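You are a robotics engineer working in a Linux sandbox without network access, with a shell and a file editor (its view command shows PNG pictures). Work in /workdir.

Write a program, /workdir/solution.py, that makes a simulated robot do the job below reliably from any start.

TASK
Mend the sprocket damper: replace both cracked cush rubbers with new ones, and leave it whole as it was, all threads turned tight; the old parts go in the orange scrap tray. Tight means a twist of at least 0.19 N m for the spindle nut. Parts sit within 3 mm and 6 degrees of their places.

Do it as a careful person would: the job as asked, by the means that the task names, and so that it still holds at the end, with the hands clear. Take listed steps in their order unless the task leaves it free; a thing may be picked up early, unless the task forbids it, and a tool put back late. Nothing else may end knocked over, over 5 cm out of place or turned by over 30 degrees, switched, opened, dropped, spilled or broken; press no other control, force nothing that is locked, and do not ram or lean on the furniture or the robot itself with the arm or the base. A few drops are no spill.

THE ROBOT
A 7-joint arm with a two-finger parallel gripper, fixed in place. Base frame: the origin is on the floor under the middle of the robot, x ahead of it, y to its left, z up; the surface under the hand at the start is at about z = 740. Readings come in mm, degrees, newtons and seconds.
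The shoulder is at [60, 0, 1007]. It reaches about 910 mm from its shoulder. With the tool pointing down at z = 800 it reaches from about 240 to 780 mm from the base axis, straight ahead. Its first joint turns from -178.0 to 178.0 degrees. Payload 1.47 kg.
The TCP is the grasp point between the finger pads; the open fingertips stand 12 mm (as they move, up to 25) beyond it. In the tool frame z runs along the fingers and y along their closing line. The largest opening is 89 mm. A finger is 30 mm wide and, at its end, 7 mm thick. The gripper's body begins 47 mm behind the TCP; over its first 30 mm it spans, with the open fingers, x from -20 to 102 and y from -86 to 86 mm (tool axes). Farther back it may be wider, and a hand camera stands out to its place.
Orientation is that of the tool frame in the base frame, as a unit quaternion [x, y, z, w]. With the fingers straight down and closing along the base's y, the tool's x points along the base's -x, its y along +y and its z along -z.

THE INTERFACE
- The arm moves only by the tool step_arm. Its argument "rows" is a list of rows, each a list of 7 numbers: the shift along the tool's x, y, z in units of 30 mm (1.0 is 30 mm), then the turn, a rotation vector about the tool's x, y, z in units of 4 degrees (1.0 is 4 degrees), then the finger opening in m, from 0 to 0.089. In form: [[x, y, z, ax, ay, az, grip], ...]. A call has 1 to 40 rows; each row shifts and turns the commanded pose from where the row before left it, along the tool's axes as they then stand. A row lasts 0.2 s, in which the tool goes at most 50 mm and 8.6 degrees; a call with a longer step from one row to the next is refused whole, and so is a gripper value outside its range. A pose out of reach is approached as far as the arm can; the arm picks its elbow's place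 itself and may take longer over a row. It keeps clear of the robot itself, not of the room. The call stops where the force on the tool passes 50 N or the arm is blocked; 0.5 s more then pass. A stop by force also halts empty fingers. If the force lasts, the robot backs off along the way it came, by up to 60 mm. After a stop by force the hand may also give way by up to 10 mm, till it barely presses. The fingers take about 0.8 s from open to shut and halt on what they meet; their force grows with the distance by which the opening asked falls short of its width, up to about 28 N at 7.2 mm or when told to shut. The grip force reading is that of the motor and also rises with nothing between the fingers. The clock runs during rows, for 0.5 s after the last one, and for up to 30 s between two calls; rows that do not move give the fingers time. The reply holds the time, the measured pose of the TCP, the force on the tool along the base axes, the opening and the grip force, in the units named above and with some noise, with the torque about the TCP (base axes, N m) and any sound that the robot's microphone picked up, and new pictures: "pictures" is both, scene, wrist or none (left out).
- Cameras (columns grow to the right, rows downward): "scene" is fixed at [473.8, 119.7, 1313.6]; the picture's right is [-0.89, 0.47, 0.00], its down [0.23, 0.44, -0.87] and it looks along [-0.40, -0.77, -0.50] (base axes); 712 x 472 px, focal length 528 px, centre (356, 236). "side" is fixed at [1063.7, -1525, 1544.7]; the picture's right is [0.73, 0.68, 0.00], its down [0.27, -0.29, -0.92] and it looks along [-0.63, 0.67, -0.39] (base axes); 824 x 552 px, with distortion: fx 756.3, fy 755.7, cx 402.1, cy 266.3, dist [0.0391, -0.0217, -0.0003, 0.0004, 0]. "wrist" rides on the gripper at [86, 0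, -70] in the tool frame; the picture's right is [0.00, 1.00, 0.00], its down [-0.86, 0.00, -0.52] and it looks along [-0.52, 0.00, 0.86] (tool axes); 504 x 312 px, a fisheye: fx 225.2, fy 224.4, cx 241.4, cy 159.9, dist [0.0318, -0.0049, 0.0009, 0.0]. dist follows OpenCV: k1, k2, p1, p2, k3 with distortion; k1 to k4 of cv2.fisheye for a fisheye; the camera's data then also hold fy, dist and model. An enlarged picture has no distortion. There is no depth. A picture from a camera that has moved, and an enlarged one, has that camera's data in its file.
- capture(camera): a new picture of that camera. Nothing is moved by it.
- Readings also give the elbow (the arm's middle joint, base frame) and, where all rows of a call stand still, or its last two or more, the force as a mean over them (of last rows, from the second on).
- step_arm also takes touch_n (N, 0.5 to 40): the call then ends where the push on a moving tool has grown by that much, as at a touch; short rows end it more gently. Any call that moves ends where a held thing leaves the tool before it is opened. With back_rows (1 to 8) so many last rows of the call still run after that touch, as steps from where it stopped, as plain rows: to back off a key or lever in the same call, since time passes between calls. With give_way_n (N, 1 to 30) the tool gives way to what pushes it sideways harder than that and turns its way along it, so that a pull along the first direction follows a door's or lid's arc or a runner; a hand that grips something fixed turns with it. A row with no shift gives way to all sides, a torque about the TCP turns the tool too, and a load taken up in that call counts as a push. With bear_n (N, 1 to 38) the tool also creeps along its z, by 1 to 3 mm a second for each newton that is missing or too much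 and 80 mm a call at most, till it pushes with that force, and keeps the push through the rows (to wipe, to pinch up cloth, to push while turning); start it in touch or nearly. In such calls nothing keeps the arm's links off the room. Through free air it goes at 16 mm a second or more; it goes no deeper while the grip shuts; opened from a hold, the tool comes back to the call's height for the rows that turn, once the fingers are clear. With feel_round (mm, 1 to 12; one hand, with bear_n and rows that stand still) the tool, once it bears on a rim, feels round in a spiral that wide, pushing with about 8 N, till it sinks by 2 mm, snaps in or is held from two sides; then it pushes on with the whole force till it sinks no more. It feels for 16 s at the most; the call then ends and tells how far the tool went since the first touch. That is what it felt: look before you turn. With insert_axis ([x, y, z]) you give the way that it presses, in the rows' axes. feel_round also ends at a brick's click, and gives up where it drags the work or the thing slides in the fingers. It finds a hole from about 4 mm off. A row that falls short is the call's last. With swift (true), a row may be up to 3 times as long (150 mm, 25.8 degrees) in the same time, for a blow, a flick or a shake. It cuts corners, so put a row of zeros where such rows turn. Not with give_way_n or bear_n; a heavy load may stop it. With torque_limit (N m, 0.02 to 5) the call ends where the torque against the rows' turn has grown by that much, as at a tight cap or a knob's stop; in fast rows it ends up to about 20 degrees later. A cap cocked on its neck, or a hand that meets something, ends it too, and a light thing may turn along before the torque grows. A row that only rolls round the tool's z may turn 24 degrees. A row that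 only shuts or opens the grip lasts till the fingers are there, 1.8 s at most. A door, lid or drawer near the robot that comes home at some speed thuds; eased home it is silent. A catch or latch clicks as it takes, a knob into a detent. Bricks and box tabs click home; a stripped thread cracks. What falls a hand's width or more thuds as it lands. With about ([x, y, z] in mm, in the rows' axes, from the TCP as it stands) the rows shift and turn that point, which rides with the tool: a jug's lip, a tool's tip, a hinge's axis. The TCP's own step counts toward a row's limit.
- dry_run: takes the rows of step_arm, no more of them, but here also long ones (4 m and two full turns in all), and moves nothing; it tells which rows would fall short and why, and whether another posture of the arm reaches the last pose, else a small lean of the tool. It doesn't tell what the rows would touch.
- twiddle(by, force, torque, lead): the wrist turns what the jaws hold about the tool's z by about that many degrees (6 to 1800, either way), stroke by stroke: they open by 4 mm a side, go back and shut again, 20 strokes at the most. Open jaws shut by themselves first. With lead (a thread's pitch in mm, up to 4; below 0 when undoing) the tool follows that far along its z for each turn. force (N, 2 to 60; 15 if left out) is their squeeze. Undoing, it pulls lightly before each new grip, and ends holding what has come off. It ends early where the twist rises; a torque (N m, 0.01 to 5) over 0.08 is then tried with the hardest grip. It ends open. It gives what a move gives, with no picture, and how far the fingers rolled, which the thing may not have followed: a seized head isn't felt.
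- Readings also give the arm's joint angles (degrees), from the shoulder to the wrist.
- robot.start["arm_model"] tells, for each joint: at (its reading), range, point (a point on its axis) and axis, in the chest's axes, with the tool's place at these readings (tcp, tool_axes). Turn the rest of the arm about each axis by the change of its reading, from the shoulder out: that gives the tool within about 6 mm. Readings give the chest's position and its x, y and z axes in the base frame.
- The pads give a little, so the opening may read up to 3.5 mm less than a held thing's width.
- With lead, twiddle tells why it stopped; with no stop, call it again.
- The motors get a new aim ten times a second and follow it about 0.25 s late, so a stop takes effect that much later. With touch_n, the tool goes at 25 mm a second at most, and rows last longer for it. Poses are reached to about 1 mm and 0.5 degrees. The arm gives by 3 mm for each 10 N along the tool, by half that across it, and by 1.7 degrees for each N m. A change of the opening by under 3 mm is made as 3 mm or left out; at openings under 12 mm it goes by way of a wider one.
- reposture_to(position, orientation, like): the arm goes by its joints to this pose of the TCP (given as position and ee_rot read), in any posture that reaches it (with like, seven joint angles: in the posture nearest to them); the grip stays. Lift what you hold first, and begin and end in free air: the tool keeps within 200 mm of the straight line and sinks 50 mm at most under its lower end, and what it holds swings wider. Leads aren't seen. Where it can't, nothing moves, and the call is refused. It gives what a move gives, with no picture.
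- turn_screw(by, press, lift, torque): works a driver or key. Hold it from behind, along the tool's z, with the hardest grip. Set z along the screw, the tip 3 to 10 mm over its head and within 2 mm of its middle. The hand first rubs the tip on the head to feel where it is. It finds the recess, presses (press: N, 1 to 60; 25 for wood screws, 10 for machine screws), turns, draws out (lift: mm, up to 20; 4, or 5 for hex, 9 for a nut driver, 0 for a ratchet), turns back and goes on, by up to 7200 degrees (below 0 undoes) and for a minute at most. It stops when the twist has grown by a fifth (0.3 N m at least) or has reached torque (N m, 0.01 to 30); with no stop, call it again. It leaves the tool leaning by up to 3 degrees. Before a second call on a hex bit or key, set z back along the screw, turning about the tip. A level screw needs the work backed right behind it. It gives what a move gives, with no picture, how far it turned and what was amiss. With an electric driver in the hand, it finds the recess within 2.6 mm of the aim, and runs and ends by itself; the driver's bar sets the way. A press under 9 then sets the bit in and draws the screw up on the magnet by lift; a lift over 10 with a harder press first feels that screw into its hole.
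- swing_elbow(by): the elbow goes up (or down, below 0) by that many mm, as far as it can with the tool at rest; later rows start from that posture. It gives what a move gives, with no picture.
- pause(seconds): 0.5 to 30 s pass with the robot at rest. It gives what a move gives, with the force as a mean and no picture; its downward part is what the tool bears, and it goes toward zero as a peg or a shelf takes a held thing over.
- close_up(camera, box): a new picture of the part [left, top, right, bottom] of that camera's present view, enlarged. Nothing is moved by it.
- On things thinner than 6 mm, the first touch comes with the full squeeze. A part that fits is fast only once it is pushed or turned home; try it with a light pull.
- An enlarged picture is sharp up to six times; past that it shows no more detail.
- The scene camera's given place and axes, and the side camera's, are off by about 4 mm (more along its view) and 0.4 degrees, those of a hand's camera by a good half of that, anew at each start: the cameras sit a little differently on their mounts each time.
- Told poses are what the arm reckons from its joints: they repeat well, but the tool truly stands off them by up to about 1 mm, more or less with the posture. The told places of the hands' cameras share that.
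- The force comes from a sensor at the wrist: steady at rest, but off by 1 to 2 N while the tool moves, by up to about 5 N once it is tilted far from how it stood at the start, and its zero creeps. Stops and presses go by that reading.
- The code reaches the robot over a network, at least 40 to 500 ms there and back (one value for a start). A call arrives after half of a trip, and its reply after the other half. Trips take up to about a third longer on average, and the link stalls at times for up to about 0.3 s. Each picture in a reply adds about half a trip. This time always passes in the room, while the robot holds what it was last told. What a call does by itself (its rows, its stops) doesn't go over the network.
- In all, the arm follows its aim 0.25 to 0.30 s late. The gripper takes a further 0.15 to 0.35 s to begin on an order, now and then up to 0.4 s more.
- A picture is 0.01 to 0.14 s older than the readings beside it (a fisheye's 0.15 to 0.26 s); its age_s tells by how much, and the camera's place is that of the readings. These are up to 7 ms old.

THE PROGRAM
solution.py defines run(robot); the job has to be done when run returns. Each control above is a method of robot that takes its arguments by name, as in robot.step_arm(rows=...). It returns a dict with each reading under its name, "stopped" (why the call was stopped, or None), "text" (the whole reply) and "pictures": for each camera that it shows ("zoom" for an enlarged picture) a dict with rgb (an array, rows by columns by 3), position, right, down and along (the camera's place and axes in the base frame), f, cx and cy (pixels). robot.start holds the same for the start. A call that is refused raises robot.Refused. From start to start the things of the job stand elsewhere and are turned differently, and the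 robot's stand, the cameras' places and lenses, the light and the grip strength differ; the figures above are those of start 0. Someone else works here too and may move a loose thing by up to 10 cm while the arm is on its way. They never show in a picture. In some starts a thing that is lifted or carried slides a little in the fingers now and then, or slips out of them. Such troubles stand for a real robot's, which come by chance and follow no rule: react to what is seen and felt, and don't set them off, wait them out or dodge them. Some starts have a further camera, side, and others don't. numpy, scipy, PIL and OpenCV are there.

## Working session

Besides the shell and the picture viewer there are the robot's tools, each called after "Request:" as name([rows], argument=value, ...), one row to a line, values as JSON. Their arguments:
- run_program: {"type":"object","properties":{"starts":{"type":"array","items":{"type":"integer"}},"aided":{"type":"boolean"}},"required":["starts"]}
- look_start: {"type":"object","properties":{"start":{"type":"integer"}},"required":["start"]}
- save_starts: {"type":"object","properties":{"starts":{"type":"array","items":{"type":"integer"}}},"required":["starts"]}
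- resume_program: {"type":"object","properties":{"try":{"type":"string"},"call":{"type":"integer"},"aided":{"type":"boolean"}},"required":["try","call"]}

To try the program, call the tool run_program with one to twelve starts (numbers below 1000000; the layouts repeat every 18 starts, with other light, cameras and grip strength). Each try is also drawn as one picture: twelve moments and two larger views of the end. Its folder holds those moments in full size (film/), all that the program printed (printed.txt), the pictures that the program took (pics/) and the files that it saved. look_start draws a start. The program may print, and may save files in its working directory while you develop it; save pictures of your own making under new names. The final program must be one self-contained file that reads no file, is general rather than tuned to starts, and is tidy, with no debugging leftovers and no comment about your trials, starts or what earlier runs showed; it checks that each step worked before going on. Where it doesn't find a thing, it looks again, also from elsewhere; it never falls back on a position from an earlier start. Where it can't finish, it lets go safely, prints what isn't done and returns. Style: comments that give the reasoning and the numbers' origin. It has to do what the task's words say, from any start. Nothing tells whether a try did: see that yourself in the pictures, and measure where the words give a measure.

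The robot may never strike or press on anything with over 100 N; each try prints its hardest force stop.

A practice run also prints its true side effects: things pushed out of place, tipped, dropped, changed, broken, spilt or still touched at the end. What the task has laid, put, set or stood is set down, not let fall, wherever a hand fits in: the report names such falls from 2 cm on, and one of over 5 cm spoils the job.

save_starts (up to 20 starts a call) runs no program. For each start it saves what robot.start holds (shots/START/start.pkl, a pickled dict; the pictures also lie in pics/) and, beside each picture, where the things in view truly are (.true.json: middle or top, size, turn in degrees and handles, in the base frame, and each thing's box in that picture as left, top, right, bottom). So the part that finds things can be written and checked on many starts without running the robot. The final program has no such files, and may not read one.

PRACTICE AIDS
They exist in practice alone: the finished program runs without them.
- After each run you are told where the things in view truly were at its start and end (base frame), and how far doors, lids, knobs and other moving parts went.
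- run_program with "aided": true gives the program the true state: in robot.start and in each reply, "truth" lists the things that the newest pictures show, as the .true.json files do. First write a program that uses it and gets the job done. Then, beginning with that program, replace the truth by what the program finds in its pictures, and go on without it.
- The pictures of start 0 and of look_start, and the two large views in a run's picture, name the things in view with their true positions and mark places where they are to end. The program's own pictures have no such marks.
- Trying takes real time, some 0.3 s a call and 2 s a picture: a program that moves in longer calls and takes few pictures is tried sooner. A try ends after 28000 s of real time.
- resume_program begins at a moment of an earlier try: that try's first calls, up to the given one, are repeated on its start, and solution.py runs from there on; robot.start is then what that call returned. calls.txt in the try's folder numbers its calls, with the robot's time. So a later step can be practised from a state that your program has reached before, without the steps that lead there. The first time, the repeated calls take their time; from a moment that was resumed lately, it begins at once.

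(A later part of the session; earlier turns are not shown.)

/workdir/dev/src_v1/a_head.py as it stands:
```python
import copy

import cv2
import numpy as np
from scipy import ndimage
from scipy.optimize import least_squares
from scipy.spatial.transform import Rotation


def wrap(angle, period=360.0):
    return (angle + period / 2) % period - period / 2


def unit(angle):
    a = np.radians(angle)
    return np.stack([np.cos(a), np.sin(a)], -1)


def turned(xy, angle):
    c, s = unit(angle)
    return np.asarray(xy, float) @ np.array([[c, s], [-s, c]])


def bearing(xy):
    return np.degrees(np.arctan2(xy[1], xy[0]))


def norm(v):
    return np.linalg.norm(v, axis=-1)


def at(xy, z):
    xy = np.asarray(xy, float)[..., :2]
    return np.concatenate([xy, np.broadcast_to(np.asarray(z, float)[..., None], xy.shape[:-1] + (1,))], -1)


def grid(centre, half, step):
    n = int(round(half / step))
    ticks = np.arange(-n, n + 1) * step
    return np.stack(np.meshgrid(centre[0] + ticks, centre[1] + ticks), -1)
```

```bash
        for sweep, reach in enumerate((1.0, 1.5, 1.0, 0.7)):
            slopes, misses, weights = [], [], []
            for k, (model, _, pictures) in enumerate(targets):
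                for picture in pictures:
                    view, seen = View(picture, self.mount), poses[k]
                    if sweep == 0:
                        # At first each picture shows the target at a place of its own.
                        seen, _ = search(view, model, seen[:2], seen[2], 10, 0.5, [seen[3]])
                    shift, weight = edges(view, model, seen, reach)
                    points, normals = placed(model, seen)
                    rays = view.rays(points + at(normals, 0) * shift[:, None])
                    points, normals = placed(model, poses[k])
                    mounts = self.mount + np.vstack([np.zeros(6), 0.01 * np.eye(6)])
                    miss = np.array([np.sum((View(picture, mount).drop(rays, points[:, 2]) - points[:, :2])
                                            * normals, 1) for mount in mounts])
                    slope = np.zeros((len(points), len(stiffness)))
                    slope[:, :6] = (miss[0] - miss[1:]).T / 0.01
                    slope[:, 6 + 3 * k:9 + 3 * k] = pose_slopes(model, poses[k])
                    slopes.append(slope)
                    misses.append(miss[0])
                    weights.append(weight)
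            slopes, misses, weights = np.vstack(slopes), np.concatenate(misses), np.concatenate(weights)
            step = robust_step(slopes, misses, weights, stiffness, np.pad(-self.mount, (0, 3 * len(targets))))
            self.mount = self.mount + step[:6]
            poses[:, [0, 1, 3]] += step[6:].reshape(-1, 3)
        # Edges are found to about 0.1 mm, so a far greater rest means that the models lie on other edges.
        if np.median(abs(misses - slopes @ step)[weights > 0.5]) > 0.35:
            self.mount = np.zeros(6)
            raise Trouble('the views of the damper do not agree')
        return poses
E
cat > src/f_bench.py <<'E'


# ------------------------------------------------------------------------------------------------
# A map of the bench: where it is bare, what stands on it, and where there is room

class Bench:
    CELL = 4

    def __init__(self, views, plate, hub):
        self.plate, self.hub, self.z = plate, hub, plate[2]
        self.tray, self.parts, self.blocked = None, [], []
        self.xy = grid(hub, 480, self.CELL)
        plans = [view.sample(at(self.xy, self.z)) for view in views]
        # The bench's colour is the one that prevails just outside the plate's corners.
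        near = (norm(self.xy - hub) > 125) & (norm(self.xy - hub) < 170)
        tints = np.vstack([tint(rgb)[near & seen] for rgb, seen in plans])
        self.tint = np.median(tints, 0)
        for _ in range(4):
            self.tint = np.median(tints[norm(tints - self.tint) < 0.1], 0)
        self.bare = np.any([self.is_bare(cv2.blur(rgb, (3, 3))) & seen for rgb, seen in plans], 0)
        self.outline()

    def is_bare(self, rgb):
        return norm(tint(rgb) - self.tint) < 0.085

    def others(self, part):
        return [p for p in self.parts if p is not part and p.place not in ('hand', 'lost')]

    def outline(self):
        """Find the usable top round the damper: what is bare, or lies under a known thing.
        What bites into it is taken for something tall, as the leaflet is; past its edge is free air."""
        top = self.bare | (off_oblong(self.xy, self.plate, PLATE_SIDE, PLATE_SIDE) < 8)
        if self.tray is not None:
            top |= off_oblong(self.xy, self.tray, *TRAY_SIZE) < 9
        for part in self.others(None):
            top |= norm(self.xy - part.pose[:2]) < part.kind.radius + 8
        labels, _ = ndimage.label(ndimage.binary_closing(ndimage.binary_opening(top), iterations=2))
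        top = labels == labels[len(top) // 2, len(top) // 2]
        corners = cv2.convexHull(np.argwhere(top)[:, ::-1].astype(np.int32))
        hull = cv2.fillConvexPoly(np.zeros(top.shape, np.uint8), corners, 1)
        distance = ndimage.distance_transform_edt
        self.inside = self.CELL * (distance(top) - distance(~top))
        self.before_wall = self.inside + 1.2 * self.CELL * distance(hull == 0)

    def lookup(self, table, xy):
        cells = (xy - self.xy[0, 0]) / self.CELL
        return ndimage.map_coordinates(table, cells[:, ::-1].T, order=1, mode='nearest')

    def clearance(self, points, part, floor=-np.inf):
        """Distance of points from the known things other than part, below zero inside one.
        Things that don't rise above floor are left out."""
        xy, z = points[:, :2], points[:, 2]
        solids = [(off_oblong(xy, self.plate, PLATE_SIDE, PLATE_SIDE), self.z + PLATE_TOP),
                  (norm(xy - self.hub) - HUB_RADIUS, self.z + HUB_TOP),
                  (norm(xy - self.hub) - SPINDLE_RADIUS, self.z + SPINDLE_TOP),
                  (abs(off_oblong(xy, self.tray, *TRAY_SIZE)) - 2, self.z + TRAY_TOP)]
        for other in self.others(part):
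            kind, beside, foot = other.kind, norm(xy - other.pose[:2]), other.pose[2]
            solids.append((beside - min(kind.radius, BOSS_RADIUS), foot + kind.height))
            if kind is CARRIER:
                solids.append((beside - kind.radius, foot + DISC_TOP))
        return np.min([np.where((beside > 0) & (z > top), np.hypot(beside, z - top), np.maximum(beside, z - top))
                       for beside, top in solids if top > floor] + [np.full(len(z), 99)], 0)

    def room(self, points, part, floor=-np.inf):
        """The least clearance of the points, also from the leaflet, which leans back by over 30 degrees."""
        wall = 0.87 * self.lookup(self.before_wall, points[:, :2]) + 0.5 * (points[:, 2] - self.z) + 6
        return min(wall.min(), self.clearance(points, part, floor).min())

    def floors(self, part):
        """(middle, radius, height) of each raised level on which a fallen part can come to rest."""
        floors = [(self.hub, 110, self.z + PLATE_TOP), (self.tray[:2], 70, self.z + TRAY_FLOOR),
                  (self.hub, HUB_RADIUS, self.z + HUB_TOP), (self.hub, 10, self.z + THREAD_START)]
        if part.seat is not None:
            floors.append((part.seat[:2], 10, part.seat[2]))
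        for other in self.others(part):
            floors.append((other.pose[:2], BOSS_RADIUS, other.pose[2] + other.kind.height))
            if other.kind is CARRIER:
                floors.append((other.pose[:2], CARRIER.radius, other.pose[2] + DISC_TOP))
            elif other.kind is RUBBER and other.seat is not None and part.kind is CARRIER:
                floors.append((self.hub, 30, other.pose[2] + RUBBER.height))
        return floors

    def in_tray(self, part):
        return off_oblong(part.pose[:2], self.tray, *TRAY_SIZE) < -8 and part.middle[2] < self.z + TRAY_TOP

    def parking(self, part):
        """A free place for a part, with room for the open fingers, near the hub and within easy reach."""
        xy = self.xy
        taken = self.blocked + [(p.pose[:2], p.kind.radius + 15 * (p.kind is CARRIER))
                                for p in self.others(part) if p.place in ('bench', 'loose')]
        # The carrier needs the widest place, so that is kept free while the small parts are parked.
        taken += [(self.parking(p), CARRIER.radius + 15) for p in self.others(part)
                  if p.kind is CARRIER and p.place == 'hub']
        beside = np.min([off_oblong(xy, self.tray, *TRAY_SIZE), norm(xy - self.hub) - HUB_RADIUS]
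                        + [norm(xy - spot) - radius for spot, radius in taken], 0)
        plate = off_oblong(xy, self.plate, PLATE_SIDE, PLATE_SIDE)
        if part.kind is CARRIER:
            # It stands on its pins, so its disc may overhang the low plate and the bench's edge.
            slack = np.min([beside - 82, plate - 55, self.inside - 55, self.before_wall - 50], 0)
            score = np.minimum(slack, 30)
        else:
            slack = np.min([beside - 30, plate - 25, self.inside - 28], 0)
            score = np.minimum(slack, 25) + 0.15 * np.minimum(self.inside, 110)
        far = norm(xy - SHOULDER[:2])
        score += 3 * np.minimum(slack, 0) - 0.03 * norm(xy - self.hub) - 0.2 * np.maximum(far - 660, 0)
        score[(slack < -4) | (far > STRETCH - 10) | (norm(xy) < 300)] = -np.inf
        if score.max() == -np.inf:
            raise GiveUp(f'there is no free place for the {part.name}')
        return xy[np.unravel_index(score.argmax(), score.shape)]

    def stands(self, near):
        """Places to search from, in rings round near, as far as they lie over the bench and within reach."""
        spots = near + np.vstack([(0, 0), 130 * unit(np.arange(0, 360, 60)), 260 * unit(np.arange(15, 360, 30))])
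        return spots[(self.lookup(self.inside, spots) > -30) & (norm(spots) > 290)
                     & (norm(spots - SHOULDER[:2]) < STRETCH + 50)]
E
grep -h -A1 '^> pick_up' runs/0{19,20}*/log.txt | grep HEAD | awk '{print $4}' | sort -n | head -8 | tr '\n' ' '
```

```text
-7 -7 -7 -6 3 5 6 6 
```

```bash
cd /workdir; ls; ls src dev; wc -l src/*.py; cat src/a_head.py src/b_vision.py
```

```text
__pycache__
dev
pics
runs
shots
solution.py
src
start0
tab.py
dev:
base.py
build.sh
cam.py
e1.py
e10.py
e11.py
e12.py
e13.py
e2.py
e3.py
e4.py
e5.py
e6.py
e7.py
e8.py
e9.py
g1.py
g2.py
g3.py
g4.py
g5.py
g6.py
g7.py
g8.py
h1.py
h2.py
h3.py
h4.py
lib.py
meas.py
mont.py
pr.sh
spy.py
src_v1
survey.py

src:
a_head.py
b_vision.py
c_models.py
d_arm.py
e_eye.py
f_bench.py
g_job.py
   80 src/a_head.py
  260 src/b_vision.py
  155 src/c_models.py
  201 src/d_arm.py
   67 src/e_eye.py
  116 src/f_bench.py
  443 src/g_job.py
 1322 total
"""Mend the sprocket damper.

The nut, the washer, the spacer and the sprocket carrier come off the spindle and are parked on free
bench. The two cracked cush rubbers go into the scrap tray, the new ones are pressed into their cups,
and the stack goes back in reverse order, the nut being turned until the wrist feels the twist.

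Parts are found by laying models of their edges over pictures from the hand's camera. Every grip is
checked by the finger gap, every placing by eye, and every fit by feeling the part's height. A part
that slips or is moved is searched for, in whatever attitude it has come to rest, and taken up again.

Units are mm, degrees and newtons, in the base frame. A pose is (x, y, z, yaw), z being the underside.
"""
import copy
from dataclasses import dataclass

import cv2
import numpy as np
from scipy import ndimage
from scipy.spatial.transform import Rotation

UP = np.array([0.0, 0.0, 1.0])
LEVEL = np.zeros(3)


class Trouble(Exception):
    """A step went wrong, but can be tried again."""


class GiveUp(Exception):
    """The job cannot be finished."""


# ------------------------------------------------------------------------------------------------
# Geometry

def wrap(angle, period=360.0):
    return (angle + period / 2) % period - period / 2


def unit(angle):
    a = np.radians(angle)
    return np.stack([np.cos(a), np.sin(a)], -1)


def turned(xy, angle):
    c, s = unit(angle)
    return np.asarray(xy, float) @ np.array([[c, s], [-s, c]])


def spun(vector):
    return Rotation.from_rotvec(vector, degrees=True).as_matrix()


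def norm(v):
    return np.linalg.norm(v, axis=-1)


def at(xy, z):
    """The points xy, put at the height z."""
    xy = np.asarray(xy, float)[..., :2]
    return np.concatenate([xy, np.broadcast_to(np.asarray(z, float)[..., None], xy.shape[:-1] + (1,))], -1)


def grid(centre, half, step):
    n = int(round(half / step))
    ticks = np.arange(-n, n + 1) * step
    return np.stack(np.meshgrid(centre[0] + ticks, centre[1] + ticks), -1)


def yaw_and_lean(rotation):
    """Split a rotation into a turn about the vertical and, after it, a lean (a level rotation vector)."""
    _, _, z, w = Rotation.from_matrix(rotation).as_quat()
    yaw = wrap(2 * np.degrees(np.arctan2(z, w)))
    return yaw, Rotation.from_matrix(rotation @ spun(-yaw * UP)).as_rotvec(degrees=True)


def off_oblong(xy, pose, length, width):
    """Distance from the outline of an oblong, below zero inside it."""
    q = abs(turned(xy - pose[:2], -pose[3])) - [length / 2, width / 2]
    return norm(np.maximum(q, 0)) + np.minimum(q.max(-1), 0)


# ------------------------------------------------------------------------------------------------
# Finding edge models in pictures. The steel parts mirror their surroundings, so their colour says
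# little; the direction of their edges holds in any light.

class View:
    """A picture with its camera. mount corrects the told camera: three shifts, then three turns."""

    def __init__(self, picture, mount=(0, 0, 0, 0, 0, 0)):
        self.picture = picture
        self.rgb = np.asarray(picture['rgb'], np.float32)
        axes = np.array([picture[k] for k in ('right', 'down', 'along')], float).T
        self.origin = np.asarray(picture['position'], float) + axes @ mount[:3]
        self.axes = axes @ spun(mount[3:])

    def project(self, points):
        """Pixels of points, by OpenCV's fisheye or pinhole model."""
        p = self.picture
        x, y, z = np.moveaxis((points - self.origin) @ self.axes, -1, 0)
        k = p.get('dist')
        if p.get('model') == 'fisheye':
            r = np.hypot(x, y) + 1e-9
            t = np.arctan2(r, z)
            s = t * np.polyval([*k[3::-1], 1], t * t) / r
            u, v = x * s, y * s
        else:
            # The limits keep points far outside the picture from folding back into it.
            z = np.maximum(z, 1e-3)
            u, v = np.clip(x / z, -2, 2), np.clip(y / z, -2, 2)
            if k is not None:
                r2 = np.minimum(u * u + v * v, 1)
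                s = 1 + r2 * (k[0] + r2 * (k[1] + r2 * k[4]))
                u, v = (u * s + 2 * k[2] * u * v + k[3] * (r2 + 2 * u * u),
                        v * s + 2 * k[3] * u * v + k[2] * (r2 + 2 * v * v))
        return np.stack([p['f'] * u + p['cx'], p.get('fy', p['f']) * v + p['cy']], -1)

    def sample(self, points):
        """The colours at points, and which of the points lie within the picture."""
        uv = self.project(points).astype(np.float32)
        h, w = self.rgb.shape[:2]
        seen = (uv[..., 0] > 1) & (uv[..., 0] < w - 2) & (uv[..., 1] > 1) & (uv[..., 1] < h - 2)
        flat = uv.reshape(uv.shape[0], -1, 2)
        rgb = cv2.remap(self.rgb, flat, None, cv2.INTER_CUBIC, borderMode=cv2.BORDER_REPLICATE)
        return np.clip(rgb, 0, 255).reshape(uv.shape[:-1] + (3,)), seen

    def masked(self, test):
        """The same view, bright where the colour passes the test and black elsewhere."""
        view = copy.copy(self)
        view.rgb = np.repeat(test(self.rgb)[..., None] * np.float32(200), 3, -1)
        return view

    def rays(self, points):
        return (points - self.origin) @ self.axes

    def drop(self, rays, z):
        """Where rays, given in the camera's axes, meet the height z."""
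        rays = rays @ self.axes.T
        return self.origin[:2] + rays[..., :2] * ((z - self.origin[2]) / rays[..., 2])[..., None]


# The model of an upright thing is a table of points on its level edges: x, y, z, the outward normal
# (x, y), and the side: +1 shows only where the normal faces the camera, -1 where it faces away, 0 always.

def circle(radius, z, centre=(0, 0), count=36, side=0):
    normals = unit(np.arange(count) * 360 / count)
    return np.column_stack([at(centre + radius * normals, z), normals, np.full(count, side)])


def polygon(sides, across, z, count):
    """count points a side, kept off the corners, where the edge has no clear direction."""
    along = np.tile((np.arange(count) + 0.5) / count - 0.5, sides) * 0.85 * across * np.tan(np.pi / sides)
    normals = unit(np.repeat(np.arange(sides), count) * 360 / sides)
    xy = normals * across / 2 + turned(normals, 90) * along[:, None]
    return np.column_stack([at(xy, z), normals, np.zeros(len(xy))])


def oblong(length, width, z, side):
    sides = zip(unit(90.0 * np.arange(4)), [length, width] * 2, [width, length] * 2)
    return np.array([[*(n * across / 2 + turned(n, 90) * t * along), z, *n, side]
                     for n, across, along in sides for t in np.linspace(-0.4, 0.4, 12)])


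def placed(model, pose):
    return at(turned(model[:, :2], pose[3]), model[:, 2]) + pose[:3], turned(model[:, 3:5], pose[3])


def shown(model, pose, view):
    points, normals = placed(model, pose)
    return model[:, 5] * np.sum((view.origin - points)[:, :2] * normals, 1) >= 0


def edge_field(view, xy, z, step):
    """The edges on a level plane, as complex numbers of twice their direction, so that dark on light
    equals light on dark. Their size saturates at a contrast of 3 %, well over a camera's grain."""
    rgb, seen = view.sample(at(xy, z))
    image = cv2.GaussianBlur(np.log(rgb + 25), (0, 0), 0.8)
    gy, gx = np.gradient(image, axis=(0, 1))
    field = ((gx + 1j * gy) ** 2).sum(-1) / ((gx * gx + gy * gy).sum(-1) + 0.03 ** 2)
    return ndimage.gaussian_filter(field * seen, 0.5).astype(np.complex64)


def match(view, templates, centre, half, step):
    """Score templates (points, normals) at every shift of grid(centre, half, step).
    1 means a clear edge in the right direction at every point; clutter averages 0."""
    n = int(round(half / step))
    every = np.vstack([points for points, _ in templates])
    pad = int(abs(every[:, :2] - centre[:2]).max() / step) + 2
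    xy = grid(centre, (n + pad) * step, step)
    fields = {z: edge_field(view, xy, z, step) for z in set(every[:, 2])}
    scores = []
    for points, normals in templates:
        cells = np.round((points[:, :2] - centre[:2]) / step).astype(int) + pad
        turns = ((normals @ [1, -1j]) ** 2).astype(np.complex64)
        total = np.zeros((2 * n + 1, 2 * n + 1), np.complex64)
        for (i, j), turn, z in zip(cells.tolist(), turns, points[:, 2]):
            total += fields[z][j:j + 2 * n + 1, i:i + 2 * n + 1] * turn
        scores.append(total.real / len(points))
    return np.array(scores)


def peaks(score, apart, count):
    found = np.argwhere(score == ndimage.maximum_filter(score, int(apart)))
    return [tuple(cell) for cell in found[np.argsort(-score[tuple(found.T)])[:count]]]


def sightings(view, model, centre, z, half, step, yaws=(0,), count=5):
    """The best few (pose, score) of a model that stands at the height z, within half of centre."""
    poses = [np.array([*centre[:2], z, yaw]) for yaw in yaws]
    scores = match(view, [placed(model[shown(model, pose, view)], pose) for pose in poses], centre, half, step)
    xy, score, best = grid(centre, half, step), scores.max(0), scores.argmax(0)
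    return [(np.array([*xy[cell], z, yaws[best[cell]]]), score[cell]) for cell in peaks(score, 20 / step, count)]


def search(view, model, centre, z, half, step, yaws=(0,)):
    return sightings(view, model, centre, z, half, step, yaws, 1)[0]


def edge_shifts(view, points, across, along, reach):
    """How far across from each point the picture's edge lies, and a weight for its contrast."""
    offsets = np.linspace(-reach - 0.3, reach + 0.3, 2 * int(reach * 10) + 7)
    rgb, seen = view.sample(points[:, None, None] + across[:, None, None] * offsets[:, None, None]
                            + along[:, None, None] * np.linspace(-0.6, 0.6, 5)[:, None])
    profile = rgb.mean(2)
    slope = norm(ndimage.gaussian_filter1d(profile, 2, axis=1, order=1, mode='nearest'))
    # Prefer the nearer of two edges, climb to its crest, and lay a parabola through that.
    rows, last = np.arange(len(points)), len(offsets) - 2
    k = np.argmax(slope * np.exp(-0.5 * (offsets / reach) ** 2), 1).clip(1, last)
    for _ in range(3):
        k = (k + (slope[rows, k + 1] > slope[rows, k]) - (slope[rows, k - 1] > slope[rows, k])).clip(1, last)
    a, b, c = slope[rows, k - 1], slope[rows, k], slope[rows, k + 1]
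    crest = (0.5 * (a - c) / np.minimum(a - 2 * b + c, -1e-6)).clip(-1, 1)
    contrast = (b / (profile.mean((1, 2)) + 25) / 0.03).clip(0, 1)
    return offsets[k] + (offsets[1] - offsets[0]) * crest, contrast * seen.all((1, 2)) * (b >= np.maximum(a, c))


def edges(view, model, pose, reach):
    points, normals = placed(model, pose)
    shift, weight = edge_shifts(view, points, at(normals, 0), at(turned(normals, 90), 0), reach)
    return shift, weight * shown(model, pose, view)


def robust_step(slopes, misses, weights, stiffness, pull=0.0, scale=1.0):
    """Least squares that ever more ignore what doesn't fit (shadows, highlights, neighbours).
    stiffness draws each unknown toward pull, which settles those that the edges leave open."""
    step = np.zeros(slopes.shape[1])
    for share in (1.0, 0.5, 0.3, 0.2, 0.2):
        w = weights / (1 + ((misses - slopes @ step) / (share * scale)) ** 2)
        step = np.linalg.solve(slopes.T @ (slopes * w[:, None]) + np.diag(stiffness),
                               slopes.T @ (w * misses) + stiffness * pull)
    return step


def pose_slopes(model, pose):
    """How far each edge point moves along its normal with the pose's x, y and yaw."""
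    points, normals = placed(model, pose)
    lever = np.radians(turned(points[:, :2] - pose[:2], 90))
    return np.column_stack([normals, np.sum(lever * normals, 1)])


def refined(view, model, pose, reaches=(1.5, 0.8)):
    pose = np.array(pose, float)
    for reach in reaches:
        misses, weights = edges(view, model, pose, reach)
        pose[[0, 1, 3]] += robust_step(pose_slopes(model, pose), misses, weights, np.array([0.05, 0.05, 0.002]))
    return pose


class Solid:
    """The edges of a part about its middle, for finding it in any attitude from several views.
    Each point has a tangent and the normals of the two faces that meet there."""

    def __init__(self, *groups):
        self.points, self.tangents, self.left, self.right, self.rounded = map(np.concatenate, zip(*groups))

    @staticmethod
    def rim(model, end=1, outer=False, rounded=False):
        """An edge of the upper (end=1) or the lower face; an outer one also shows from the side."""
        face = np.tile(end * UP, (len(model), 1))
        return (model[:, :3] * [1, 1, end], at(turned(model[:, 3:5], 90), 0), face,
                at(model[:, 3:5], 0) if outer else face, np.full(len(model), rounded))

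    @staticmethod
    def wall(across, height, sides=24):
        """The upright edges of a prism; with many sides it stands for a round wall."""
        angles = np.repeat((np.arange(sides) + 0.5) * 360 / sides, 3)
        points = at(unit(angles) * across / 2 / np.cos(np.pi / sides), np.tile([-1, 0, 1], sides) * height / 3)
        return (points, np.tile(UP, (len(angles), 1)), at(unit(angles - 180 / sides), 0),
                at(unit(angles + 180 / sides), 0), np.full(len(angles), sides > 6))

    def depth(self, rotation):
        """How far the lowest point lies below the middle."""
        return -(self.points @ rotation[2]).min()

    def contour(self, view, middle, rotation, shading=False):
        """The visible points, their tangents, and the direction across them in the picture. A rounded
        edge is sharp only where it is the outline, but elsewhere its shading runs the same way."""
        points, tangents = middle + self.points @ rotation.T, self.tangents @ rotation.T
        rays = (points - view.origin) / norm(points - view.origin)[:, None]
        left, right = (np.sum(faces @ rotation.T * rays, 1) < 0 for faces in (self.left, self.right))
        across = np.cross(tangents, rays)
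        seen = np.where(self.rounded & (not shading), left != right, left | right) & (norm(across) > 0.35)
        return points[seen], tangents[seen], across[seen] / norm(across[seen])[:, None]

    def template(self, view, middle, rotation, z):
        """The contour as the camera throws it on the height z; points that crowd together count once."""
        points, tangents, _ = self.contour(view, middle, rotation, shading=True)
        here, ahead = view.drop(view.rays(points), z), view.drop(view.rays(points + 0.1 * tangents), z)
        keep = ~np.tril(norm(here[:, None] - here) < 1.5, -1).any(1)
        return at(here[keep], z), turned((ahead - here) / norm(ahead - here)[:, None], 90)[keep]

    def scores(self, views, middles, rotations, half, step):
        """match() over several views. The worst counts half, as something may stand in its way."""
        z = np.mean(middles, 0)[2]
        each = np.array([match(view, [self.template(view, m, r, z) for m, r in zip(middles, rotations)],
                               middles[0], half, step) for view in views])
        return (each.sum(0) - 0.5 * each.min(0)) / (len(views) - 0.5)

    def sightings(self, views, rotations, centre, floor, half):
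        """The best two (score, middle, rotation) of the part lying on a floor, within half of centre."""
        middles = [at(centre, floor + self.depth(rotation)) for rotation in rotations]
        scores = self.scores(views, middles, rotations, half, 1.2)
        xy, score, best = grid(centre, half, 1.2), scores.max(0), scores.argmax(0)
        return [(score[cell], at(xy[cell], middles[best[cell]][2]), rotations[best[cell]])
                for cell in peaks(score, 15, 2)]

    def refined(self, views, middle, rotation):
        """Fit place and attitude to the edges of all views: (score, middle, rotation)."""
        for reach in (2, 1.5, 1, 1):
            slopes, misses, weights = [], [], []
            for view in views:
                points, tangents, across = self.contour(view, middle, rotation)
                shift, weight = edge_shifts(view, points, across, tangents, reach)
                slopes.append(np.column_stack([across, np.radians(np.cross(points - middle, across))]))
                misses.append(shift)
                weights.append(weight)
            step = robust_step(np.vstack(slopes), np.concatenate(misses), np.concatenate(weights),
                               np.array([0.05] * 3 + [0.02] * 3), scale=reach)
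            middle, rotation = middle + step[:3], spun(step[3:]) @ rotation
        return self.scores(views, [middle], [rotation], 0, 0.5).item(), middle, rotation
```

```bash
cd /workdir; cat src/c_models.py src/d_arm.py
```

```text
# ------------------------------------------------------------------------------------------------
# The damper and its parts. Outlines are measured in enlarged pictures, heights by touch, and widths
# between the fingers. Heights count from the bench, those within a model from the part's underside.

PLATE_SIDE, PLATE_TOP = 170, 9
HUB_RADIUS, HUB_TOP = 74, 66
SPINDLE_RADIUS, SPINDLE_TOP = 8, 166.6
CUP_RING, CUP_TOP = 44, 77
FIFTHS = 72.0 * np.arange(5)
DISC_TOP, BOSS_RADIUS = 31, 25
TRAY_SIZE, TRAY_TOP, TRAY_FLOOR = (128, 108), 30, 4
PITCH = 1.5

PLATE_RIMS = polygon(4, PLATE_SIDE, 4, count=16)
TIP_RIM = circle(4.3, 0, count=24)
# The tray is orange all over, so its outline is the far rim and the near foot.
TRAY_OUTLINE = np.vstack([oblong(130, 110, TRAY_TOP, -1), oblong(*TRAY_SIZE, 1, 1)])
# Five holes and the boss. The five bolt heads stand over the pins, and so over the cups.
DISC_RIMS = np.vstack([circle(8.3, 30, 48.8 * unit(a + 36), 14) for a in FIFTHS]
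                      + [circle(23.9, 52), circle(18.8, 52)])
BOLT_RIMS = np.vstack([circle(6.9, 34, CUP_RING * unit(a), 8) for a in FIFTHS])


def ring(outer, bore, wall, rounded=False):
    return Solid(wall, *[Solid.rim(bore, end) for end in (1, -1)],
                 *[Solid.rim(outer, end, True, rounded) for end in (1, -1)])


def attitudes(tilts, yaws=(0,)):
    """Rotations about 15 degrees apart at each tilt; at 90 degrees the part lies on a flat."""
    return [spun(at(unit(way), 0) * tilt) @ spun((yaw if tilt < 90 else way + 30) * UP)
            for tilt in tilts for yaw in (yaws if tilt < 90 else yaws[:1])
            for way in np.arange(0, 360 if tilt < 90 else 180, 15 / max(np.sin(np.radians(tilt)), 1 / 24))]


@dataclass(eq=False)
class Kind:
    rims: np.ndarray    # its edges when it stands upright
    solid: Solid        # its edges in any attitude
    attitudes: list     # the attitudes to search after a fall
    radius: float
    height: float
    width: float        # the finger gap on it
    opening: float      # the gap with which the fingers go round it
    tips: float         # the fingertips' height over its underside, as low as its seat leaves room
    seat: float         # the height of its underside when it is fitted
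    mouth: float        # that height where it first meets the spindle or the cup
    entered: float      # below that height it has gone on
    push: float         # the force with which it is felt into place
    period: float = 0   # the turn after which it looks the same, if it isn't round
    flats: float = 0    # the turn from one pair of gripping faces to the next

    @property
    def yaws(self):
        return np.arange(0, self.period or 1, 4.0)


TILTS = (0, 22, 45, 68, 90)
# The spindle's end is plain, so the nut slides 12 mm down it before its thread begins.
NUT = Kind(np.vstack([polygon(6, 23.9, 15, count=6), circle(7.8, 15, count=24)]),
           ring(polygon(6, 23.9, 7.5, count=4), circle(7.8, 7.5, count=16), Solid.wall(23.9, 15, 6)),
           attitudes(TILTS, (0, 20, 40)), radius=14, height=15, width=24, opening=40, tips=2.5,
           seat=146, mouth=SPINDLE_TOP, entered=160, push=8, period=60, flats=60)
THREAD_START = 155
WASHER = Kind(np.vstack([circle(17.75, 4), circle(8.3, 4, count=24)]),
              ring(circle(17.75, 2), circle(8.3, 2, count=18), Solid.wall(35.5, 4)),
              attitudes(TILTS[:-1]), radius=18, height=4, width=35, opening=50, tips=0.3,
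              seat=142, mouth=SPINDLE_TOP, entered=150, push=6)
SPACER = Kind(np.vstack([circle(12.6, 16), circle(8.3, 16, count=30)]),
              ring(circle(12.6, 8, count=28), circle(8.3, 8, count=18), Solid.wall(25.2, 16)),
              attitudes(TILTS), radius=13, height=16, width=25.5, opening=40, tips=3,
              seat=126, mouth=SPINDLE_TOP, entered=135, push=6)
# The carrier is held by its boss, which grips like a ten-sided prism; its bore begins 22 mm over its pins' ends.
CARRIER = Kind(np.vstack([DISC_RIMS, BOLT_RIMS]),
               Solid(Solid.rim(np.vstack([DISC_RIMS, BOLT_RIMS]) - [0, 0, 26, 0, 0, 0]),
                     Solid.rim(circle(CUP_RING, 26, count=5), end=-1)),
               attitudes((0, 13, 26), np.arange(0, 72, 6)), radius=74, height=52, width=48.5, opening=70, tips=36,
               seat=74, mouth=SPINDLE_TOP - 22, entered=83, push=10, period=72, flats=36)
# A rubber gives by 3.5 mm in the grip, and is held above its cup's rim.
RUBBER = Kind(np.vstack([circle(15, 23.3), circle(7, 26, count=18), circle(15, 0, side=1)]),
              ring(circle(14.5, 11.5, count=32), circle(7, 13, count=16), Solid.wall(30, 21), rounded=True),
              attitudes(TILTS), radius=15, height=26, width=26.5, opening=42, tips=14,
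              seat=HUB_TOP, mouth=CUP_TOP, entered=73, push=15)


class Part:
    """place is one of: hub (on the spindle or in a cup), home (fitted there and checked), bench (parked),
    tray, hand, lost, loose (found upright on the bench) and astray (found anywhere or anyhow else)."""

    def __init__(self, name, kind, pose, place, worn=False):
        self.name, self.kind, self.place, self.worn = name, kind, place, worn
        self.pose, self.lean = np.array(pose, float), LEVEL
        self.seat = self.pose.copy() if place == 'hub' else None

    @property
    def middle(self):
        return self.pose[:3] + self.kind.height / 2 * UP

    @property
    def rotation(self):
        return spun(self.lean) @ spun(self.pose[3] * UP)

    def seen_at(self, pose, lean=LEVEL):
        """A picture gives the yaw only up to the part's symmetry, so take the one nearest to the last."""
        yaw = self.pose[3] + wrap(pose[3] - self.pose[3], self.kind.period) if self.kind.period else 0
        self.pose, self.lean = np.array([*pose[:3], yaw]), lean


def tint(rgb):
    """Red against green and yellow against blue, apart from brightness."""
    r, g, b = np.moveaxis(rgb + 6, -1, 0)
    return np.stack([r - g, (r + g) / 2 - b], -1) / (r + g + b)[..., None] * 3


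def yellow(rgb):
    t = tint(rgb)
    return (t[..., 1] > 0.55) & (t[..., 0] > 0) & (t[..., 0] < 0.55 * t[..., 1])


def orange(rgb):
    t = tint(rgb)
    return (t[..., 0] > 0.6) & (t[..., 1] > 0.5)


def ring_colours(view, pose, radii, height):
    xy = pose[:2] + np.multiply.outer(np.asarray(radii, float), unit(np.arange(0, 360, 4)))
    return view.sample(at(xy, pose[2] + height))[0].reshape(-1, 3)


def damper_guesses(view, bench):
    """(pose, score) of the sprocket at each place within reach where a yellow plate seems to ring a hub."""
    xy = grid((0, 0), 850, 5)
    rgb, seen = view.sample(at(xy, bench))
    r = norm(grid((0, 0), 160, 5))
    plate = ((r > 70) & (r < 105)) - 0.5 * ((r > 125) & (r < 160))
    score = cv2.filter2D((yellow(rgb) & seen).astype(np.float32), -1, plate.astype(np.float32))
    score *= (norm(xy) < 780) & (norm(xy) > 250)
    return [search(view, CARRIER.rims, xy[cell], bench + CARRIER.seat, 60, 1.5, CARRIER.yaws)
            for cell in peaks(score, 17, 4) if score[cell] > 20]


def tray_in(view, centre, bench, half):
    """(pose, score) of the orange patch of the tray's size; the outline tells it from an orange rag."""
    xy = grid(centre, half, 3)
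    rgb, seen = view.sample(at(xy, bench + 25))
    mask = (orange(rgb) & seen).astype(np.float32)
    share = cv2.blur(mask, (35, 35)) - cv2.blur(mask, (71, 71))
    if share.max() < 0.25:
        return None, 0
    guess = xy[np.unravel_index(share.argmax(), share.shape)]
    view = view.masked(orange)
    pose, score = search(view, TRAY_OUTLINE, guess, bench, 36, 2, np.arange(0, 180, 3.0))
    return refined(view, TRAY_OUTLINE, pose, (3, 2)), score


# ------------------------------------------------------------------------------------------------
# The arm. The tool's attitude is a heading (where its x axis, the camera's side, points) and a lean.

SHOULDER = np.array([60.0, 0.0, 1007.0])
# From the arm's model: the wrist lies 250 mm behind the TCP. Its distance from the shoulder and the
# last joint's roll are kept somewhat inside their limits.
WRIST_LENGTH = 250
FOLD, STRETCH = 200, 705
ROLL_LIMIT = 165
GIVE = 0.7  # mm by which the TCP stays behind its aim for each newton that it pushes down
DOWNWARD = np.diag([1.0, -1.0, -1.0])


def finger_reach(gap):
    """How far the fingertips stand beyond the TCP; they swing forward as they shut (measured by touch)."""
    return np.interp(gap, [0, 12, 24, 30, 36, 45, 56, 70, 89],
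                     [24.1, 24.9, 24.9, 24.8, 24.5, 23.3, 21.8, 18.6, 12.2])


def hand_points(gap):
    """Points on the outside of the hand in tool axes: fingers, their links, body and camera."""
    g, tips = gap / 2, finger_reach(gap)
    side = [(x, g + out, z) for x in (-15, 0, 15) for out, z in ((0, tips), (7, tips), (14, 12), (21, -12))]
    side += [(0, g + 35, -27), (0, g + 47, -42)]
    side += [(x, y, -47) for x in (-25, 0, 25) for y in (0, 17, 35, 52)]
    side += [(x, 13, -62) for x in (72, 89, 106)] + [(50, 0, -95), (-58, 20, -78)]
    return np.vstack([side, np.array(side) * [1, -1, 1]])


def attitude(heading, lean=LEVEL):
    return spun(lean) @ spun(heading * UP) @ DOWNWARD


def heading_and_lean(rotation):
    return yaw_and_lean(rotation @ DOWNWARD)


def azimuth(position):
    x, y = position[:2] - SHOULDER[:2]
    return np.degrees(np.arctan2(y, x))


def stretch(position, lean):
    return norm(position + WRIST_LENGTH * spun(lean) @ UP - SHOULDER)


def reaching_lean(position, lean=LEVEL):
    """The lean, with as much outward lean added as it takes to reach a far place."""
    outward = at(unit(azimuth(position) - 90), 0)
    for extra in range(36):
        if stretch(position, lean + extra * outward) <= STRETCH:
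            return lean + extra * outward
    raise Trouble('the place is out of reach')


class Arm:
    """Moves to poses in the base frame. Rows count from the commanded pose, which is tracked as the aim."""

    def __init__(self, robot):
        self.robot = robot
        self.opening = min(robot.start['finger_gap'], 89)
        self.holding = False
        self.read(robot.start)
        self.take_over_pose()

    def read(self, reply):
        self.position = np.array(reply['position'], float)
        self.rotation = Rotation.from_quat(reply['ee_rot']).as_matrix()
        self.heading, _ = heading_and_lean(self.rotation)
        self.force = np.array(reply['ft_force'], float)
        self.gap = reply['finger_gap']
        self.roll = reply['joint angles'][6]
        self.stopped = reply['stopped'] or ''

    def take_over_pose(self, share=1.0):
        """Bring the tracked aim to the measured pose; a small share follows drift but not noise."""
        if share == 1.0:
            self.aim, self.aim_rotation = self.position, self.rotation
        else:
            self.aim = self.aim + share * (self.position - self.aim)
            miss = Rotation.from_matrix(self.rotation @ self.aim_rotation.T).as_rotvec(degrees=True)
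            self.aim_rotation = spun(share * miss) @ self.aim_rotation

    def roll_at(self, position, heading):
        """The last joint's angle there: it makes up for the first joint's turn, and turns the tool."""
        return wrap(self.roll + wrap(azimuth(position) - azimuth(self.position)) - (heading - self.heading))

    def turn_to(self, position, heading):
        """The turn to that heading, the way round that doesn't cross the last joint's stop."""
        return self.roll + wrap(azimuth(position) - azimuth(self.position)) - self.roll_at(position, heading)

    def reaches(self, position, heading, lean):
        """A sideways lean takes up some of the last joint's range, at most about its own size."""
        sideways = abs(lean[:2] @ unit(azimuth(position)))
        return (abs(self.roll_at(position, heading)) <= ROLL_LIMIT - sideways
                and FOLD <= stretch(position, lean) <= STRETCH + 2)

    def send(self, rows, **options):
        rows = [[*map(float, row), self.opening / 1000] for row in rows]
        self.read(self.robot.step_arm(rows=rows, **options))
        if self.holding and (self.gap < 10 or 'left the tool' in self.stopped):
            self.holding = False
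            self.take_over_pose()
            raise Trouble('it slipped out of the fingers')

    def rows_to(self, position, heading, lean, step):
        """A straight line in rows of at most step mm and 8 degrees."""
        first_heading, first_lean = heading_and_lean(self.aim_rotation)
        turn = wrap(heading - first_heading)
        turn += 360 * np.round((self.turn_to(position, heading) - turn) / 360)
        count = int(max(norm(position - self.aim) / step, (abs(turn) + norm(lean - first_lean)) / 8)) + 1
        rows, before = [], self.aim_rotation
        for k in range(1, count + 1):
            after = attitude(first_heading + turn * k / count, first_lean + (lean - first_lean) * k / count)
            rows.append([*(before.T @ (position - self.aim) / count / 30),
                         *(Rotation.from_matrix(before.T @ after).as_rotvec(degrees=True) / 4)])
            before = after
        return rows

    def move(self, position, heading=None, lean=LEVEL, step=30, touch=None, rest=0):
        """Go there, then rest for so many rows. With touch (N), stop at a contact and return True."""
        position = np.array(position, float)
        if heading is None:
            heading = heading_and_lean(self.aim_rotation)[0]
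        lean = reaching_lean(position, lean)
        rows = self.rows_to(position, heading, lean, step) + [np.zeros(6)] * rest
        for k in range(0, len(rows), 40):
            self.send(rows[k:k + 40], **({'touch_n': touch} if touch else {}))
            if self.stopped:
                break
        if touch and 'as much as was asked' in self.stopped:
            way = (position - self.aim) / norm(position - self.aim)
            self.aim = self.aim + way * ((self.position - self.aim) @ way)
            return True
        self.aim, self.aim_rotation = position, attitude(heading, lean)
        # A row that falls short ends the call without a stop, so the arrival has to be checked.
        miss = norm(self.position - position)
        if self.stopped or miss > 12 or abs(wrap(self.heading - heading)) > 4:
            self.take_over_pose()
            raise Trouble(self.stopped or 'the arm fell short of its aim')
        if not touch:
            self.take_over_pose(1.0 if miss > 1.5 else 0.4)
        return False

    def settle(self, position, heading, lean, step=10):
        """Move, and correct until the place is reached to better than the arm's usual millimetre."""
        for _ in range(3):
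            self.move(position, heading, lean, step, rest=1)
            if norm((self.position - position)[:2]) < 0.6 and abs(self.position[2] - position[2]) < 1:
                break

    def rise(self, z, step=20):
        if self.position[2] < z - 1:
            self.move(at(self.aim, z), lean=heading_and_lean(self.aim_rotation)[1], step=step)

    def jaws(self, opening):
        self.opening = opening
        self.holding = self.holding and opening == 0
        self.send([np.zeros(6)])

    def feel_height(self, xy, expected, margin):
        """The height at which the fingertips meet something; -inf if they don't, to margin below expected."""
        reach = finger_reach(self.opening)
        self.move(at(xy, expected + reach + margin), step=5, touch=3)
        if not self.move(at(xy, expected + reach - margin), step=1.5, touch=2):
            return -np.inf
        return self.position[2] - reach

    def feel_in(self, push, spiral):
        """Bear down and feel round until the held part sinks in."""
        self.send([np.zeros(6)] * 10, bear_n=push, feel_round=spiral)
        self.take_over_pose()
        self.aim = self.aim - GIVE * max(self.force[2], 0) * UP

    def press(self, force):
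        """From a touch, push down with that force and come back. The steps are a little less than the
        missing force calls for, and yield sideways, so that the push is straight and never overshoots."""
        start = self.aim
        for _ in range(10):
            missing = force - self.force[2]
            if missing < 2:
                break
            target = self.aim + [*(0.25 * self.force[:2]), -min(6, 0.8 * GIVE * missing)]
            self.send(self.rows_to(target, *heading_and_lean(self.aim_rotation), 3))
            self.aim = target
            if self.stopped:
                self.take_over_pose()
                break
        self.move(start + 4 * UP, step=6)

    def twiddle(self, turn, torque, calls):
        """Turn a nut (on, if turn is over 0) by up to calls times turn, until something stops it."""
        for _ in range(calls):
            self.read(self.robot.twiddle(by=turn, lead=PITCH if turn > 0 else -PITCH, torque=torque))
            self.take_over_pose()
            self.holding = 'still held' in self.stopped
            self.opening = 0 if self.holding else self.gap
            if self.stopped:
                break
```

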